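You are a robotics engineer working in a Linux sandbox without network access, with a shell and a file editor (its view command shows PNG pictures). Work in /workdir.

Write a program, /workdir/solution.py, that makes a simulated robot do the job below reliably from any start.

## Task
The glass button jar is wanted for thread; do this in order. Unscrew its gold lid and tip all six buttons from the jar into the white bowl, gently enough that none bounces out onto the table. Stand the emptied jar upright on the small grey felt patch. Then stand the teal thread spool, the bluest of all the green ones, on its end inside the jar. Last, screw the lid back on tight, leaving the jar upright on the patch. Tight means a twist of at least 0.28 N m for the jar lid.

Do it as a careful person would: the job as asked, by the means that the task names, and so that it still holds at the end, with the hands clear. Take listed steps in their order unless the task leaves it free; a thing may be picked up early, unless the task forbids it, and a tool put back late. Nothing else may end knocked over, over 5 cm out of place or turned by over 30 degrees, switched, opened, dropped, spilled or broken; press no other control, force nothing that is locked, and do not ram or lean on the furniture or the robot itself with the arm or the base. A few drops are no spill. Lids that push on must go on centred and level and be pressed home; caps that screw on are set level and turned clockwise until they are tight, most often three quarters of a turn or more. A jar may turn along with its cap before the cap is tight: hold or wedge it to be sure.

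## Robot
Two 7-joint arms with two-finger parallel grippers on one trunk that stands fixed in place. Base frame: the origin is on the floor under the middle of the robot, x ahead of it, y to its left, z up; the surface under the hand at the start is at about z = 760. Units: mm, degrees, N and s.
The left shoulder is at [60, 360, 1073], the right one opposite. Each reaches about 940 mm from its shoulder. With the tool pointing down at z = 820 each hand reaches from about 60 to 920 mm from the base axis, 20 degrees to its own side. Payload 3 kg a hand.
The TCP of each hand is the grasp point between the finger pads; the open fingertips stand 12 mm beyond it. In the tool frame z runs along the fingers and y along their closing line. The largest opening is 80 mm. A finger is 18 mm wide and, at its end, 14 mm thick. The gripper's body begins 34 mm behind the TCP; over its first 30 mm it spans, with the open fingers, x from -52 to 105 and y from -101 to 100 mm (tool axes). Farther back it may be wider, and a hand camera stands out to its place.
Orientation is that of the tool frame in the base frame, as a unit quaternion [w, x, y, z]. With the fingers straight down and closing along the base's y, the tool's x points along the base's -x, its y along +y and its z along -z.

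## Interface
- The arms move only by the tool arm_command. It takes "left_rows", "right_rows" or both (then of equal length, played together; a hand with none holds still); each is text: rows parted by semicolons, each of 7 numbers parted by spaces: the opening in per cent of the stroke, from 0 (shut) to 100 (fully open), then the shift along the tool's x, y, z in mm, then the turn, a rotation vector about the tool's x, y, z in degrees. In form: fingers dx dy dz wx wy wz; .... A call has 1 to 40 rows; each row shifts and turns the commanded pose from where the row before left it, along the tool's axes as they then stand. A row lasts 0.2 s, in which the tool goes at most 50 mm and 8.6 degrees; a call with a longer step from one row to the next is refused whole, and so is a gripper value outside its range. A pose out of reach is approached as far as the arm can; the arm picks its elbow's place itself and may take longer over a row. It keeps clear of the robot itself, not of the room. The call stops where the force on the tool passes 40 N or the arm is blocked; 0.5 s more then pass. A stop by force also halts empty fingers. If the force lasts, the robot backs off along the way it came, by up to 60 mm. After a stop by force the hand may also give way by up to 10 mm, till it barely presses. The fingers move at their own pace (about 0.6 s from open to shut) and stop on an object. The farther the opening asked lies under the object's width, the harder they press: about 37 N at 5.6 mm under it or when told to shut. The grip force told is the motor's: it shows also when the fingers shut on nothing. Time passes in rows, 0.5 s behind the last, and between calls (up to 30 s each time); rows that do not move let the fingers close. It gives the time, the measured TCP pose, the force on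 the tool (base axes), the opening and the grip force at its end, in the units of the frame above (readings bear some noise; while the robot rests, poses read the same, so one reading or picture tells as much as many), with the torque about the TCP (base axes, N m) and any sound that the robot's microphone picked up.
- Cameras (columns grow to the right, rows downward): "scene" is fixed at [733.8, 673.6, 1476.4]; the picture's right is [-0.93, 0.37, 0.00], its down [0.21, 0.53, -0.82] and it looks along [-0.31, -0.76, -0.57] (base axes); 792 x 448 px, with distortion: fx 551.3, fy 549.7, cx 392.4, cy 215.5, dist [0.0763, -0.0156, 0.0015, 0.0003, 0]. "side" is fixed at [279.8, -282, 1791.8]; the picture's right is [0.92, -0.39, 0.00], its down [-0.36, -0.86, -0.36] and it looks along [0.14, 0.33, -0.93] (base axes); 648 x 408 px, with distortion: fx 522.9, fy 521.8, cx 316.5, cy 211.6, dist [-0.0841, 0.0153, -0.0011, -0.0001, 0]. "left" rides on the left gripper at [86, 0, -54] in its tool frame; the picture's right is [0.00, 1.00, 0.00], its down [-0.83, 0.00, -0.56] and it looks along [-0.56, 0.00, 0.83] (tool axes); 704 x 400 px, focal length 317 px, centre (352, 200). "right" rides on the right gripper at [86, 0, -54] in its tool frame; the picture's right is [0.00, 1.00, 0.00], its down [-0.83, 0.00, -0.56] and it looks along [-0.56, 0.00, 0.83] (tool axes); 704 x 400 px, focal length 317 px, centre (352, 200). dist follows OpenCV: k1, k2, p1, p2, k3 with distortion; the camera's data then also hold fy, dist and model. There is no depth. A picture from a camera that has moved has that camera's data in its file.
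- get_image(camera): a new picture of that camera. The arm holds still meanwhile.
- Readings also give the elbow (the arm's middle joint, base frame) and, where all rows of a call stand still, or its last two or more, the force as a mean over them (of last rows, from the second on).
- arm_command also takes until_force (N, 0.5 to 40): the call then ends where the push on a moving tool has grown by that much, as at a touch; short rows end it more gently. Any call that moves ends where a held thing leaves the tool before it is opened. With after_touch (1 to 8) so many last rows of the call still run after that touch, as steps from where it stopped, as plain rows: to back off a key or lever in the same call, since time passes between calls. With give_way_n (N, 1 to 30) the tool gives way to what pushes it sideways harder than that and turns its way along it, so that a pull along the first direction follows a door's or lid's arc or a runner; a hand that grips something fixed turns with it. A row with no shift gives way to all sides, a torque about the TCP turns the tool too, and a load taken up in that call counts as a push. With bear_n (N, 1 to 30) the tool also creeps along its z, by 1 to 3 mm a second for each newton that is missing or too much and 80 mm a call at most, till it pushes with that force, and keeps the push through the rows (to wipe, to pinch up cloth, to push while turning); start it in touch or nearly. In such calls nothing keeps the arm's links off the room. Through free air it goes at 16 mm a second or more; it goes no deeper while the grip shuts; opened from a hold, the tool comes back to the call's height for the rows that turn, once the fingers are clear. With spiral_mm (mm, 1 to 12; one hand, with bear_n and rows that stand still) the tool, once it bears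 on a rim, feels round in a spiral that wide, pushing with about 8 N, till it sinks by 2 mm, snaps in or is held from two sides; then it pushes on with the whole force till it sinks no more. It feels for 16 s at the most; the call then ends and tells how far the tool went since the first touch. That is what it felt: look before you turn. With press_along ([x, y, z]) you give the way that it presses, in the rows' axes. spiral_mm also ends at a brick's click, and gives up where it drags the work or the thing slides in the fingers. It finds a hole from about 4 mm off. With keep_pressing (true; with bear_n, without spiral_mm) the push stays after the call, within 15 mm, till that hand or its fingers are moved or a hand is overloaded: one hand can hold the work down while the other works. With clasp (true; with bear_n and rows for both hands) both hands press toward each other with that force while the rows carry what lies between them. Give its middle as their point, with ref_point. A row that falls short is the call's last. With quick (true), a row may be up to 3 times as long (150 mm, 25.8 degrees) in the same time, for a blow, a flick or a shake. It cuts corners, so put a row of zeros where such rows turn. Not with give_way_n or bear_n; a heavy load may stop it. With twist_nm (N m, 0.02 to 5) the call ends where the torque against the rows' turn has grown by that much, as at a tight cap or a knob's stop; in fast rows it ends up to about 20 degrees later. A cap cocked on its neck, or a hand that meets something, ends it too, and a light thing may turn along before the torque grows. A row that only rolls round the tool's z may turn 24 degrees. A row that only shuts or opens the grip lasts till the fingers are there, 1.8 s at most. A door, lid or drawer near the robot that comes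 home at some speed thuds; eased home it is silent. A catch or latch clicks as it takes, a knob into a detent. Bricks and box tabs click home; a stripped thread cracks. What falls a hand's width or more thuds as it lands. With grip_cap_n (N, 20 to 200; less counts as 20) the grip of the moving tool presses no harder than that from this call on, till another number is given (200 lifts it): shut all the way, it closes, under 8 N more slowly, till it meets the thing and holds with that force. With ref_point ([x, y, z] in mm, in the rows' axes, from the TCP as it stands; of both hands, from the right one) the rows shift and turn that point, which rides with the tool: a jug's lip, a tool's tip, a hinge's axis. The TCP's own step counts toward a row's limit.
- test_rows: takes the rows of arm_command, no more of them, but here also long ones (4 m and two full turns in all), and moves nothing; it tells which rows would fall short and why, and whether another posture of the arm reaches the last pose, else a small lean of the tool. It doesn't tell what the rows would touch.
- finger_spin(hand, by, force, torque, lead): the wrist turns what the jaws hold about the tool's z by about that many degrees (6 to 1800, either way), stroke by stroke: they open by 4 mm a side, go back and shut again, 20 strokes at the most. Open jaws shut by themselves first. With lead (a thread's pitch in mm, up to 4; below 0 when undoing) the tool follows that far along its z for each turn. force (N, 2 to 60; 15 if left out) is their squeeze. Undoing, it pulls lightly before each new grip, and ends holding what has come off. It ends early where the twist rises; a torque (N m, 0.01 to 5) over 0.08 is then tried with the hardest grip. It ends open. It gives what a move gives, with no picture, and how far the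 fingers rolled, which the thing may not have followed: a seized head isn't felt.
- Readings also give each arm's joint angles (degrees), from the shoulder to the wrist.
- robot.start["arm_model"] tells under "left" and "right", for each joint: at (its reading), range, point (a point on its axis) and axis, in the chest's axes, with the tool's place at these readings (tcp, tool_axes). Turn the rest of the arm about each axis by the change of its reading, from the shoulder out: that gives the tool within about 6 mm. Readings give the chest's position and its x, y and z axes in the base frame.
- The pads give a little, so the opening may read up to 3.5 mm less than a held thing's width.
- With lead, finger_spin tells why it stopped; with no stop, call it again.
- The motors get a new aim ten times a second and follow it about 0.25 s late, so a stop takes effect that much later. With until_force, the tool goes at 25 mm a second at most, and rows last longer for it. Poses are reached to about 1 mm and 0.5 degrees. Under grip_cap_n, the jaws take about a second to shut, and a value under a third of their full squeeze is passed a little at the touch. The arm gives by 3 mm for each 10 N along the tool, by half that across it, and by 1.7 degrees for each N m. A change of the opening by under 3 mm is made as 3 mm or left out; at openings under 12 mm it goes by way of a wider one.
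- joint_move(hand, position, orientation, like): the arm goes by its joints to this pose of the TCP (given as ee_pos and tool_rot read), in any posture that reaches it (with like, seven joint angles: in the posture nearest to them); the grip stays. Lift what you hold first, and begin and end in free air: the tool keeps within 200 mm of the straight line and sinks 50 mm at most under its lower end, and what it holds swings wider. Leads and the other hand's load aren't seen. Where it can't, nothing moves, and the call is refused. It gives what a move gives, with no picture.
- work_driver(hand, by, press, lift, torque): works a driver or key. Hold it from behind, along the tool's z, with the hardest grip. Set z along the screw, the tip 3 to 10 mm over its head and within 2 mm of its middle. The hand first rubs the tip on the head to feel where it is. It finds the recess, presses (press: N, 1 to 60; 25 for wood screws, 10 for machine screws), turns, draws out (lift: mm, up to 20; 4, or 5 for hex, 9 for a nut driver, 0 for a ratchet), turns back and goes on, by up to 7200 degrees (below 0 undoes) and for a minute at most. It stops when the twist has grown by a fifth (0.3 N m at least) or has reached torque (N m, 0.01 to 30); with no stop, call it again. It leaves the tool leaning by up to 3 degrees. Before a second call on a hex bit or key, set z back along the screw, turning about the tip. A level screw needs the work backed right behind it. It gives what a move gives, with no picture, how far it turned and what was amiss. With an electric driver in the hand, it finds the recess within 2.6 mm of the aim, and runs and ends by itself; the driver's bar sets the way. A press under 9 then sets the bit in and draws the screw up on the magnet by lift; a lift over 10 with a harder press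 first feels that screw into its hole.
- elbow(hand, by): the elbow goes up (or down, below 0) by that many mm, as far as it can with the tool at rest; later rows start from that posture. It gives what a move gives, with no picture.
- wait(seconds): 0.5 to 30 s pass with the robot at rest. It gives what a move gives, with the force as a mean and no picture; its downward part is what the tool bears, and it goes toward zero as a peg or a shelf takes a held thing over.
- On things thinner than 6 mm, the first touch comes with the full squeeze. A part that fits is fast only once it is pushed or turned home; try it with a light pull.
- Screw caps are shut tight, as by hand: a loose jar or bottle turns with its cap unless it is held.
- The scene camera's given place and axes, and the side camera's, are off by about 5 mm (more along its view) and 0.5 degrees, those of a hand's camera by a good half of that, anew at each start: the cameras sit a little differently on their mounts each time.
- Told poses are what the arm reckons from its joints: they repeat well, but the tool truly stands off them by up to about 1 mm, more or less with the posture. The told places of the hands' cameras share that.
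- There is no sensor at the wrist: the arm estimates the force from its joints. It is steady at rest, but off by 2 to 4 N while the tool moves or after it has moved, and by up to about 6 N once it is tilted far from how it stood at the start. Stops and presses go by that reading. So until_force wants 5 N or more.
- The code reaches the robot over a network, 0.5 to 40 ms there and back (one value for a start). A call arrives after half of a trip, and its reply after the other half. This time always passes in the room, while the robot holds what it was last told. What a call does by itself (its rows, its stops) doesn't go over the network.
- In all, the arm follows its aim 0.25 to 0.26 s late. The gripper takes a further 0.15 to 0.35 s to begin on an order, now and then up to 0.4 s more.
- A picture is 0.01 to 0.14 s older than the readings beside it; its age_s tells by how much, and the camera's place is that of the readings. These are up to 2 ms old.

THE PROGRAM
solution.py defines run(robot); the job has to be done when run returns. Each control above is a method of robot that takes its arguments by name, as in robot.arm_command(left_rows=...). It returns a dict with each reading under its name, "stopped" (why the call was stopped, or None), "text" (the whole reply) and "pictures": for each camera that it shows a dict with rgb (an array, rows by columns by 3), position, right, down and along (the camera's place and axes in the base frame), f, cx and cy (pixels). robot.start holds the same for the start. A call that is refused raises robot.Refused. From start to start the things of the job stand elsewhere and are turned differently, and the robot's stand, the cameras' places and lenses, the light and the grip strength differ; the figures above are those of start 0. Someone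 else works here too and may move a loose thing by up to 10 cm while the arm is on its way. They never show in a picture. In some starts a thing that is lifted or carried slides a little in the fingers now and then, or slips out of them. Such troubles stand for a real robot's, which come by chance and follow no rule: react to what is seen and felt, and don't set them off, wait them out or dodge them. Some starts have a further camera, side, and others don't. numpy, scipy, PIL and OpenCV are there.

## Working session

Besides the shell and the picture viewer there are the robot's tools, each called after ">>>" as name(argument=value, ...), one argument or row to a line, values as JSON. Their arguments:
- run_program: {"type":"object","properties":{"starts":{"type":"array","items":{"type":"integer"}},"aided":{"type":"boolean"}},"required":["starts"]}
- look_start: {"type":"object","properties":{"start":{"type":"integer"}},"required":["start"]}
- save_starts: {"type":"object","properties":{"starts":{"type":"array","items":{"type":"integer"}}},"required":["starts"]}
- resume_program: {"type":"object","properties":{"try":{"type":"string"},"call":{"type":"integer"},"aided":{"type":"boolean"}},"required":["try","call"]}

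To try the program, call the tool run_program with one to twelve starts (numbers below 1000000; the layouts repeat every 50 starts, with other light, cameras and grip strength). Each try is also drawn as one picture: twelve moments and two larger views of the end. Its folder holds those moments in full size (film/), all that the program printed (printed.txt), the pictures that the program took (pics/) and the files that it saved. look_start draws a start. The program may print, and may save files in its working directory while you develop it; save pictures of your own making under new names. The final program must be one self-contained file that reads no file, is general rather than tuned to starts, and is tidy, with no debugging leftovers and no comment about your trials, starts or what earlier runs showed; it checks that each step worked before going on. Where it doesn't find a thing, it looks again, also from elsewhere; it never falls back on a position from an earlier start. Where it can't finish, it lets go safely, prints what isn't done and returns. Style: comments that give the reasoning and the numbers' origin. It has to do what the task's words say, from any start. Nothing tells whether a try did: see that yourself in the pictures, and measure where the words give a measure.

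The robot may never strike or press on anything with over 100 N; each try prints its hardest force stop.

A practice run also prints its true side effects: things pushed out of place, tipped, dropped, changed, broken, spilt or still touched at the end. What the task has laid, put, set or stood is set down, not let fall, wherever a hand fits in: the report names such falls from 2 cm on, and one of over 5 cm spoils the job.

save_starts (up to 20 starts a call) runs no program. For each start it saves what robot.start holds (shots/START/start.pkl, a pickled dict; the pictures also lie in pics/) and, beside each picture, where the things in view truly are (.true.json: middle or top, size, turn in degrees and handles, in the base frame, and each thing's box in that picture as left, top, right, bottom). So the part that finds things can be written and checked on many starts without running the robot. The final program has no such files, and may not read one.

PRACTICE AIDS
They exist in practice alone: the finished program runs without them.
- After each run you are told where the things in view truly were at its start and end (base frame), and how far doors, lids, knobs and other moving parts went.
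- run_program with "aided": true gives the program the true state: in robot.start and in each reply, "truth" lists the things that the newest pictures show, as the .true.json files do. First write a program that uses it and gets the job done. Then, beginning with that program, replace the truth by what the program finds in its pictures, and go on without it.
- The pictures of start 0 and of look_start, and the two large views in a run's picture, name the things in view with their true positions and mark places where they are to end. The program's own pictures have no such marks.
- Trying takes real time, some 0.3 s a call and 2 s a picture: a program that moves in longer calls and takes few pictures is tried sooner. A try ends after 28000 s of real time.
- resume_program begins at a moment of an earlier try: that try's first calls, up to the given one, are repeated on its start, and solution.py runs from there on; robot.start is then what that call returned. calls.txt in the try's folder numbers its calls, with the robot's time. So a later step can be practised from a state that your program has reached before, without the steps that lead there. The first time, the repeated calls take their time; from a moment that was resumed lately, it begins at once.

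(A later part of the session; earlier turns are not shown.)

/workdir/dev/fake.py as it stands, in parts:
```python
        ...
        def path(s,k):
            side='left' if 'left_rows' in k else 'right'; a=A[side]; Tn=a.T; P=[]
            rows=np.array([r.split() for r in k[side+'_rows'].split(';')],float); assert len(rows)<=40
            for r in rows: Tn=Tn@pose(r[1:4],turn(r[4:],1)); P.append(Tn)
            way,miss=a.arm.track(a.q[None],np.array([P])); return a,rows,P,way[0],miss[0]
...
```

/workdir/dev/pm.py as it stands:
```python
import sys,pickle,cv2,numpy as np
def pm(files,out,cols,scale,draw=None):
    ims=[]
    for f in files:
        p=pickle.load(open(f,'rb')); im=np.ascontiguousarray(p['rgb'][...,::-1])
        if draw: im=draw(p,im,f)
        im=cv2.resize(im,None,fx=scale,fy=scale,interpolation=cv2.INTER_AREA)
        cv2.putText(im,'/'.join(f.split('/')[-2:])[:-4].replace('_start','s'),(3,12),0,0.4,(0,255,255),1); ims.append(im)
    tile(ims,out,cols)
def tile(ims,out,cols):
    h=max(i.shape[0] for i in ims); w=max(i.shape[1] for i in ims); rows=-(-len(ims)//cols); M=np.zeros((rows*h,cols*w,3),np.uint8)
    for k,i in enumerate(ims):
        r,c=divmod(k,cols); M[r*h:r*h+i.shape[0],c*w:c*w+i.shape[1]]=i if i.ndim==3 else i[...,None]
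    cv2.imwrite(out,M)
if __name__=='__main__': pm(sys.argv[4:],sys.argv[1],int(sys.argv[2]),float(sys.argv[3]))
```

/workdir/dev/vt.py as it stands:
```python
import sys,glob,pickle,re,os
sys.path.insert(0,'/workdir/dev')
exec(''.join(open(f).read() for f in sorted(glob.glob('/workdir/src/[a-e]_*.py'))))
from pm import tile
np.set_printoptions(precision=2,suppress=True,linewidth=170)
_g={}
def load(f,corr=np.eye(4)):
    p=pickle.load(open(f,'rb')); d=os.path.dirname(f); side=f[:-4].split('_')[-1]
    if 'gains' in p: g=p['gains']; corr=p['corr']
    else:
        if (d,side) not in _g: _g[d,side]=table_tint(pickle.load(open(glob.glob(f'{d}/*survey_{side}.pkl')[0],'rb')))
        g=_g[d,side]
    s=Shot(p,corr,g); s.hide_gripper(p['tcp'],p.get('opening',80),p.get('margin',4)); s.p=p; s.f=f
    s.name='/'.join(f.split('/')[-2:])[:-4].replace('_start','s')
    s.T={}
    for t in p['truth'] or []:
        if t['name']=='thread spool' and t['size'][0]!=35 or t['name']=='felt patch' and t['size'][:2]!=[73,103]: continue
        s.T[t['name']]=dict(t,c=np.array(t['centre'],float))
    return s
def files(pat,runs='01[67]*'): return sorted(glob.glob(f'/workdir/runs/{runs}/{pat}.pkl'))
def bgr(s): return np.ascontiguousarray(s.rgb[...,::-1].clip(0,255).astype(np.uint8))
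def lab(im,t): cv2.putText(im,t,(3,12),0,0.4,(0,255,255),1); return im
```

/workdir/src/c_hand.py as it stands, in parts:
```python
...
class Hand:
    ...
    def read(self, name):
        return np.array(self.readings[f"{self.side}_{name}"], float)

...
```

```bash
cd /workdir && ./lg 060_start123 106 116 | cut -c1-220; grep -E "^(10[8-9]|11[0-5]) " runs/060_start123/poses.txt | sed 's/ R .*//' | cut -c1-150; sed -n '/def take/,/def level_paths/p;/def lid_hand_over/,/# ---- step 2/p;/def close_jar/,/def free_worker/p' src/f_job.py; grep -h "passed its limit" runs/0[3-6]*/log.txt | wc -l
```

```text
 106 145.4 left.fingers 0 opening 53.2 
 106 145.4 <grip_lid -> [540.2 -38.8 864.6] 
 108 151.8 left.feel T[539.9 -38. 880.3] z[14 -40 -91] -> False T[539.5 -38.2 879.8] z[14 -40 -91] 
 109 153.5 lid_spots 
 109 153.5 holds [354.5 51.1 763.] ((40,-40),(10,-50),(-10,-50))
 109 153.5 <holds -> [14] 
 109 153.5 <lid_spots -> [20] 
 109 153.5 put_aside left [20]
 111 157.6 set_down left T[420.5 190.5 774.9] z[-27 -32 -91]
 113 161.4 STOP arm_command stopped in row 12 (left hand): the force on the tool passed its limit at 40 N (the readings are from after the stop); the 
 113 161.4 left.feel T[420.5 190.5 759.9] z[-27 -32 -91] -> True T[421.4 190. 775.3] z[-27 -32 -91] 
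 114 162.5 left.fingers 79 opening 79.2 
 115 163.6 pour 
108 arm_c L [539.5,-38.2,879.8] o53.2 F[-1.3,-0.6,-1.7] M[-0.08,-0.2,-0.12] q[47,24,-6,122,50,18,-74]
109 arm_c L [555.2,4.2,909.8] o53.2 F[-1.7,-1.8,0.2] M[0.03,-0.4,0.02] q[44,18,-8,125,47,22,-75]
110 joint L [501.3,106.6,856.1] o53.2 F[-1.3,-2.0,0.5] M[0.26,-0.25,0.03] q[37,15,-9,136,45,30,-111]
111 joint L [419.9,190.8,820.4] o53.2 F[0.3,-1.8,0.0] M[0.33,-0.08,-0.05] q[32,11,-12,147,44,39,-148]
112 arm_c L [420.5,190.1,789.1] o53.2 F[-2.2,-1.0,0.9] M[0.15,-0.18,0.22] q[31,17,-10,146,49,36,-153]
113 arm_c L [421.4,190.0,775.3] o53.2 F[-2.4,-1.4,-0.1] M[0.09,-0.27,0.12] q[32,20,-11,144,52,36,-156]
114 arm_c L [421.4,189.9,775.0] o79.2 F[-2.5,-1.3,0.8] M[0.02,-0.25,0.14] q[32,20,-11,144,52,36,-156]
115 arm_c L [421.0,190.4,855.4] o79.2 F[-1.4,-0.1,-2.3] M[-0.08,-0.04,0.05] q[34,5,-14,148,38,42,-143]
    def take(self, hand, name, T, balls, width):
        """Shut the fingers on a thing at the pose T, and from now on plan with it in the hand."""
        hand.fingers(0)
        if not hand.holds(width):
            raise Trouble(f"the {name} is not in the fingers")
        hand.held = np.linalg.inv(hand.pose) @ T
        hand.held[1, 3] = 0   # the fingers have centred it between them
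        hand.load, hand.width, hand.cargo = carried(hand.held, balls), width, name
        self.world.things.pop(name, None)

    def descend(self, hand, T, spare=1.0):
        """Feel down onto a hold. Something in the way ends that well short of it."""
        if hand.feel(T, step=4) and np.linalg.norm(hand.pose[:3, 3] - T[:3, 3]) > spare:
            raise Trouble(f"the {hand.side} hand met something")
        if np.linalg.norm(hand.pose[:3, 3] - T[:3, 3]) < 4 and spare <= 1:
            hand.go(T)

    def set_down(self, hand, T, above=15):
        """Lower what the hand holds until it rests, at about the tool pose T, and let go."""
        hand.go(moved(T, above * Z), step=above)
        if not hand.feel(moved(T, -15 * Z), step=1.5, force=5):
            raise Trouble(f"the {hand.cargo} found nothing to stand on")
        where = hand.pose @ hand.held
        {"jar": self.set_jar, "lid": self.set_lid}.get(hand.cargo, lambda p: self.set_spool(where))(where[:3, 3])
        hand.fingers(min(80, hand.width + 25))

    def level_paths(self, hand, goals):
    def lid_hand_over(self, hold):
        """Bring the worker over the jar, at the angle where its strokes begin."""
        path = lid_work(self.jar + LID_TOP * Z, hold.heading, *hold.ends)
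        self.worker.reach([path], skip=("jar",), other_q=hold.postures[-1], paired=True)
        if not self.worker.can_follow(path[1:]):
            raise Trouble("the arm has no room to turn the lid here")

    def grip_lid(self, top):
        """Shut the worker's fingers on the lid of the held jar, and give its top's place as they feel it.

        Off centre, the two arms bend toward each other by just as much as they miss.
        """
        hands = (self.worker, self.holder)
        before = [hand.read("ee_pos") for hand in hands]
        self.take(self.worker, "lid", pose(top), LID_BALLS, 2 * LID_R)
        own, other = (hand.read("ee_pos") - p for hand, p in zip(hands, before))
        closing = unit(at_height(self.worker.pose[:3, 1], 0))
        return top + closing * np.clip((own - other) @ closing, -4, 4)

    def open_jar(self):
        worker, holder = self.worker, self.holder
        holds = self.plan_hold(OPENING)
        if not self.capped:   # the lid came off in an earlier attempt
            return self.see_lid()
        self.rest(worker)
        self.hold_jar(holds)
        heading, (start, end), holding = self.hold.heading, self.hold.ends, holder.aim
        worker.fingers(80)
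        self.lid_hand_over(self.hold)
        seen = self.jar_in(worker.shoot(), self.jar, 20)
        if seen is None or not self.capped:
            raise Trouble("the lid was lost from sight")
        top = (at_height(seen[:3, 3], self.jar[2]) + self.jar) / 2 + LID_TOP * Z   # both cameras count alike
        first = stroke(top, heading, start, end)[0]
        worker.go(moved(first, 30 * Z))
        self.descend(worker, first, 3)
        rise = PITCH * (end - start) / 360
        for turned in range(end - start, 900, end - start):
            top = self.grip_lid(top)
            poses = stroke(top, heading, start, end, rise)
            if worker.follow(poses[1:], twist=5):
                raise Trouble("the lid would not turn")
            # The thread is a little over three quarters of a turn long: from there on, try a light pull.
            top = top + rise * (turned < 360) * Z
            if turned > 340:
                if not worker.feel(moved(poses[-1], 14 * Z), step=1.5, force=7):
                    break
                worker.follow(poses[-1:], step=2)
                holder.follow([holding])   # the stop has left it where the pull took it
            worker.fingers(70)
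            worker.go(*stroke(top, heading, end, start), twist=8)
        else:
            raise Trouble("the lid does not come off")
        self.capped, self.lid = False, top
        worker.go(moved(worker.pose, 20 * Z), moved(worker.pose, 30 * Z + 45 * toward(heading)), step=15)
        self.put_aside(worker, self.lid_spots())

    def lid_spots(self):
        """Free places for the lid, the handy ones first.

        It should not lie in the way of the hand that will hold the jar on the felt, and the other
        hand should reach it with ease.
        """
        felt = self.felt[:3, 3]
        spots = self.free_spots((felt + self.worker.pose[:3, 3]) / 2, 72, 20)
        for hold in self.holds(felt, CLOSING)[:1]:
            corridor = np.linspace(felt, felt - 260 * toward(hold.heading), 10)
            picks = [[top_hold(p + LID_H * Z, h)] for p in spots for h in range(0, 360, 60)]
            easy = {i // 6 for cost, i, _ in hold.holder.other.rank(picks, other_q=hold.holder.arm.postures(hold.holder.rest_pose)[0]) if cost < 6}
            order = sorted(range(len(spots)), key=lambda i: (i not in easy, apart(corridor, spots[i]).min() < 150))
            spots = [spots[i] for i in order]
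        return spots

    def put_aside(self, hand, spots):
        """Lay the lid or the spool on one of these spots, the first ones by preference."""
        R, held = hand.pose[:3, :3], hand.held
        if hand.cargo == "lid":
            level, height = swing(R @ held[:3, 2], Z) @ R, LID_H
        else:   # the spool lies stable on its side, so it is put down that way
            R = min((tool(0, lean) for lean in range(-60, 61, 5)), key=lambda R: abs(R[2] @ held[:3, 2]))
            level, height = swing(R @ held[:3, 2], unit(at_height(R @ held[:3, 2], 0))) @ R, SPOOL_R + 0.5
        goals = [spun(pose(p + height * Z - level @ held[:3, 3], level), p, a)
                 for p in spots for a in range(0, 360, 30)]
        paths = [[moved(T, 45 * Z), moved(T, 6 * Z)] for T in goals]
        bias = np.arange(len(paths)) // 12 * 0.3
        if hand.cargo == "spool":   # it is to lie so that its end is easy to take next
            ends = [spool_hold(*(T @ held)[:3, [3, 2]].T) for T in goals]
            costs = {i: cost for cost, i, _ in hand.rank([[backed(T, 75), T] for T in ends], load=NO_LOAD)}
            bias += [costs.get(i, 30) for i in range(len(goals))]
        self.set_down(hand, goals[hand.reach(paths, bias=bias)])
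        hand.shift(80 * Z)

    # ---- step 2: the buttons go into the bowl
    def close_jar(self):
        self.rest(self.holder)
        self.see_jar()
        if not self.capped:   # the last chance to look inside
            self.keep_spool_upright()
        holds = self.plan_hold(CLOSING)
        worker, holder = self.worker, self.holder
        self.rest(holder)
        if not self.capped:   # otherwise it is on from an earlier attempt
            self.pick_lid()
        self.lid_hand_over(holds[0])
        self.hold_jar(holds)
        self.lid_hand_over(self.hold)
        if self.capped:
            top = self.jar + (LID_TOP + 1.5) * Z
            worker.fingers(80)
            worker.go(moved(stroke(top, self.hold.heading, *self.hold.ends)[0], 30 * Z))
        else:
            top = self.seat_lid()
            worker.fingers(70)
            self.capped = True
        twist = self.screw_down(top)
        worker.fingers(80)
        worker.go(moved(worker.pose, 35 * Z), moved(worker.pose, 80 * Z + 25 * toward(self.hold.heading)))
        shot = holder.shoot()
        T, share = fit_outline([(shot, goldness(shot))], CAPPED_SHAPE, pose(self.jar + LID_TOP * Z), ANY_WAY, 6)
        self.release_jar()
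        # A cocked lid feels tight too, but it slants and stands high.
        if share > 0.5 and (angle_between(T[:3, 2], Z) > 6 or T[2, 3] > self.jar[2] + LID_TOP + 2.5):
            self.open_jar()
            raise Trouble("the lid sat crooked")
        if twist < 1.5 * TIGHT:
            raise Trouble("the lid is not tight")
        print(f"The lid is tightened to about {twist:.2f} N m.")
        self.let_go()

    def screw_down(self, top):
        """Turn the lid clockwise until it is tight, and give the greatest twist that was felt.

        The hands feel the twist with opposite signs; their mean is good to about 0.1 N m. It grows
        by 0.02 N m a degree, and from 0.7 on the fingers slip, so the aim is 0.6.
        """
        worker, holder = self.worker, self.holder
        heading, (start, end) = self.hold.heading, self.hold.ends
        lowest, best, unloaded = self.jar[2] + LID_TOP, 0.0, []

        def reading():
            return (worker.read("moment")[2] - holder.read("moment")[2]) / 2

        for _ in range(720 // (start - end)):
            worker.go(top_hold(top, heading + 180 + start), twist=8, step=8)
            top = self.grip_lid(top)
            unloaded.append(reading())
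            sink = max(PITCH * (end - start) / 360, lowest - top[2])
            worker.follow(stroke(top, heading, start, end, sink)[1:], twist=5, twist_nm=0.3)
            angle, beyond = (heading_of(worker.aim[:3, 1]) - 90 - heading) % 360 - 180, 0
            # From the first resistance on, go by small steps and read the twist after each.
            while True:
                twist = reading() - np.median(unloaded)
                best = max(best, twist)
                if best > 0.6 or beyond > 14:
                    return best
                if angle < end + 1:
                    break
                step = min(np.interp(twist, (0.1, 0.2, 0.5), (8, 4, 1.5)), angle - end)
                angle -= step
                beyond += step * (best > 1.5 * TIGHT)
                worker.follow([top_hold(top + sink * Z, heading + 180 + angle)])
            top = top + sink * Z
            worker.fingers(70)
            worker.go(*stroke(top, heading, angle, start), twist=8)
        return best

    # ---- when something goes wrong

    def free_worker(self):
53
```

```bash
cd /workdir && grep -c "passed its limit" runs/0[4-6]*/log.txt | grep -v ":0" | tr '\n' ' '; echo; ./lg 060_start124 205 252 | cut -c1-200 | grep -v "shot\|find_\|rank" | head -70; sed -n '/def over_mouth/,/def rock_jar/p' src/f_job.py
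```

```text
runs/060_start123/log.txt:1 
 208 303.5 line_up
 210 306.6 REFUSED joint_move it found no way there; nothing moved gap 54 (start 124 end 56) links 7 6
 213 310.0 see_spool_in_hand . .
 216 311.2 see_spool_in_hand . .
 219 312.1 see_spool_in_hand . .
 222 313.0 see_spool_in_hand . .
 225 314.0 see_spool_in_hand . .
 226 314.9 descend left T[280.3 -47.8 876.4] z[-66 55 -51] 4
 227 316.9 STOP arm_command stopped in row 8 (left hand): the force on the tool changed by as much as was asked; the commanded pose now lies on the ro
 227 316.9 left.feel T[280.3 -47.8 876.4] z[-66 55 -51] -> True T[280.1 -47.9 896.9] z[-66 55 -51] 
 227 316.9 !! descend the left hand met something
 227 316.9 !! insert_spool the left hand met something
 227 316.9 !! spool_to_jar the left hand met something
 227 316.9 let_go 
 227 316.9 free_worker 
 228 318.3 put_aside left [8]
 233 327.0 set_down left T[432.5 -103.2 785.7] z[-51 0 -86]
 235 331.2 STOP arm_command stopped in row 14 (left hand): the force on the tool changed by as much as was asked; the commanded pose now lies on the r
 235 331.2 left.feel T[432.5 -103.2 770.7] z[-51 0 -86] -> True T[432.7 -103.6 783.2] z[-51 0 -86] 
 236 332.4 left.fingers 60 opening 60.5 
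 238 334.7 free_holder 
 243 344.5 spool_to_jar 
 243 344.5 jar_to_felt 
 243 344.5 see_felt 
 246 349.6 <see_felt [276.1 -43.2 763.] err [0.1 1.8] 
 246 349.6 see_jar 
 248 351.7 <see_jar [275.3 -41.7 763.] err [-0.7 1.3] 
 248 351.7 spool_in_jar 
 248 351.7 see_jar 
 250 352.5 <see_jar [275.2 -41.7 763.] err [-0.8 1.3] 
 252 353.8 insert_spool 
 252 353.8 pick_spool 
 252 353.8 see_spool 
    def over_mouth(self, R, clearance):
        """Tool pose with the held spool upright over the jar, its lower end so far above the rim."""
        return upright(self.worker.held, R, self.jar + (JAR_H + clearance + STUB + SPOOL_L / 2) * Z)

    def into_mouth(self, R):
        """The same, lowered until the pads are just above the rim: they don't fit through it."""
        T = self.over_mouth(R, 0)
        lowest = (PAD_CORNERS @ T[:3, :3].T + T[:3, 3])[:, 2].min()
        return moved(T, (self.jar[2] + JAR_H + 1.5 - lowest) * Z)

    def line_up(self, R):
        """Bring the held spool upright over the middle of the mouth, where it has 2.5 mm of play.

        A camera judges well only across its view. So the holder looks on from the side, and
        the ring, which both see, ties the two pictures together.
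        """
        worker, holder = self.worker, self.holder
        ahead = heading_of(R[:, 2])
        sides = [(ahead + side * angle, slant) for side in (1, -1) for angle in (90, 110, 130) for slant in (60, 70)]
        try:
            holder.reach([[holder.view(self.jar + (JAR_H + 10) * Z, 240, h + flip, -slant if flip else slant)]
                         for h, slant in sides for flip in (0, 180)])
        except Trouble:
            pass   # one view has to do; the way down is felt for in any case
        for _ in range(5):
            shots = [worker.shoot(), holder.shoot()]
            shots[1].hide_gripper(worker.pose, worker.read("opening"), 3)
            rings = [find_ring(shot, self.jar[2], self.jar, 30, (5, 5, 2, 0.01, 0.01, 0.01)) for shot in shots]
            if rings[0] is None:
                raise Trouble("the jar is no longer where it was")
            self.set_jar(rings[0][:3, 3])
            if rings[1] is None:
                shots.pop()
            else:
                shots[1].frame = moved(shots[1].frame, (rings[0] - rings[1])[:3, 3])
            self.see_spool_in_hand(*shots)
            T = self.over_mouth(R, 8)
            if np.linalg.norm(T[:3, 3] - worker.pose[:3, 3]) < 0.8:
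                break
            worker.go(T, step=8)

    def insert_spool(self):
        worker = self.worker
        for _ in range(4):
            if self.pick_spool():
                break
            self.put_aside(worker, self.free_spots((self.jar + self.spool[:3, 3]) / 2, 72))
        else:
            raise Trouble("no hold on the spool's end")
        turns = [tool(h, 60) for h in range(0, 360, 20)]
        R = turns[worker.reach([[self.over_mouth(R, 35), self.into_mouth(R)] for R in turns], skip=("jar",))]
        # The camera is under the hand now. 15 mm over the rim it still clears the jar, wherever
        # that may be, and sees the spool and the ring in one picture.
        worker.go(self.over_mouth(R, 15), step=10)
        self.line_up(R)
        self.descend(worker, self.into_mouth(R), 4)
        worker.fingers(55)
        worker.go(moved(worker.pose, 25 * Z), moved(backed(worker.pose, 50), 60 * Z))
        self.spool = pose(self.jar)
        self.rest(self.holder)

    def rock_jar(self):
```

```bash
cd /workdir && cat > /tmp/t.py <<'E'
exec(open('dev/vt.py').read())
for d in sorted(glob.glob('runs/060*')+glob.glob('runs/056*')):
    fs=sorted(glob.glob(d+'/*line_up_left.pkl')); out=[]
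    for f in fs:
        s=load(f)
        if 'thread spool' not in s.T or 'button jar' not in s.T: continue
        t=s.T['thread spool']; e=(t['c']-s.T['button jar']['c'])[:2]
        out.append('%s:(%d,%d)t%d'%(os.path.basename(f)[:3],*e,min(t['tilt'],180-t['tilt'])))
    print(d[5:],*out)
E
python3 /tmp/t.py; R=runs/060_start124; python3 dev/pm.py /tmp/a.png 2 1.0 $R/212_*.pkl $R/213_*.pkl $R/224_*.pkl $R/225_*.pkl
```

```text
056_start103 240:(0,-2)t0 243:(-1,0)t0
056_start105 210:(0,2)t1 213:(0,0)t1 216:(-1,0)t1
056_start106 242:(0,0)t0 245:(0,0)t0
056_start110 222:(1,0)t1 225:(-1,0)t1 228:(0,-1)t1
056_start111 214:(-1,-1)t1 217:(0,0)t0
056_start112 215:(-1,-1)t1 218:(-2,-1)t1
056_start113 247:(0,2)t1 250:(-1,0)t0
056_start114 219:(-1,1)t6 222:(-1,-2)t2 225:(0,0)t1
056_start115 214:(0,0)t3 217:(0,0)t0
056_start116 220:(-1,-1)t2 223:(0,-1)t1
060_start117 212:(0,0)t4 215:(0,0)t1 218:(-1,1)t2 221:(0,0)t2 224:(-1,0)t2
060_start118 215:(-3,0)t2 218:(0,0)t1 221:(-1,0)t2 224:(-1,0)t1 227:(-1,0)t1
060_start119 210:(-1,1)t1 213:(-2,0)t1
060_start120 209:(0,-1)t0 212:(0,1)t0
060_start121 212:(-3,-2)t2 215:(0,0)t1 218:(0,1)t1 221:(1,0)t1 224:(0,0)t1
060_start122 209:(0,1)t1 212:(0,0)t2 215:(0,0)t3
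060_start123 211:(-3,-1)t4 214:(0,0)t1
060_start124 212:(0,2)t2 215:(0,0)t2 218:(0,-1)t1 221:(1,0)t1 224:(0,-1)t1 271:(0,3)t0 274:(0,0)t1 277:(0,0)t0 280:(-1,0)t1 283:(1,0)t0
060_start125 237:(-2,-1)t1 240:(0,0)t0
060_start153 209:(2,0)t0 212:(-1,0)t0
```

View /tmp/a.png

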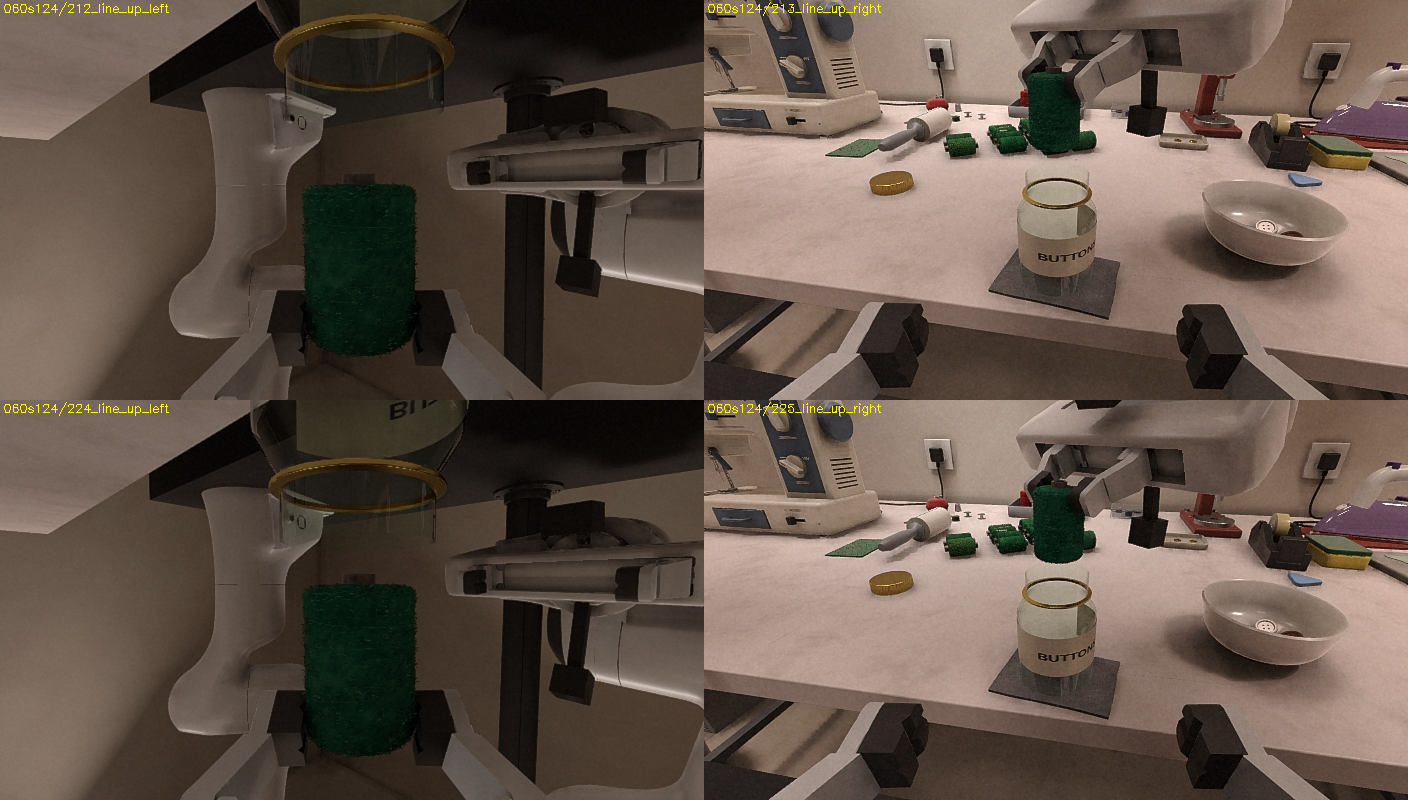

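```bash
cd /workdir && wc -l src/* && cat mk
```

```text
   110 src/a_geom.py
   179 src/b_arm.py
   281 src/c_hand.py
    88 src/d_shot.py
   421 src/e_see.py
  1137 src/f_job.py
  2216 total
#!/bin/bash
# ./mk            final program;  ./mk d  with debug wrapper;  ./mk d STATEFILE STEP [extra.py]  resume
cd /workdir
python3 - "$@" <<'P'
import sys,glob
s='\n\n'.join(open(f).read().rstrip('\n')+'\n' for f in sorted(glob.glob('src/*.py')))
a=sys.argv[1:]
if a:
    s+=open('dev/dbg.py').read()
    if len(a)>2: s+='\nRESUME=(%r,%r)\n'%('/workdir/'+a[1],a[2])
    if len(a)>3: s+=open(a[3]).read()
    if len(a)==2: s+=open(a[1]).read()
open('solution.py','w').write(s)
compile(s,'solution.py','exec')
P
python3 -m pyflakes solution.py 2>/dev/null | grep -v "imported but\|redefinition" ; wc -l solution.py
```

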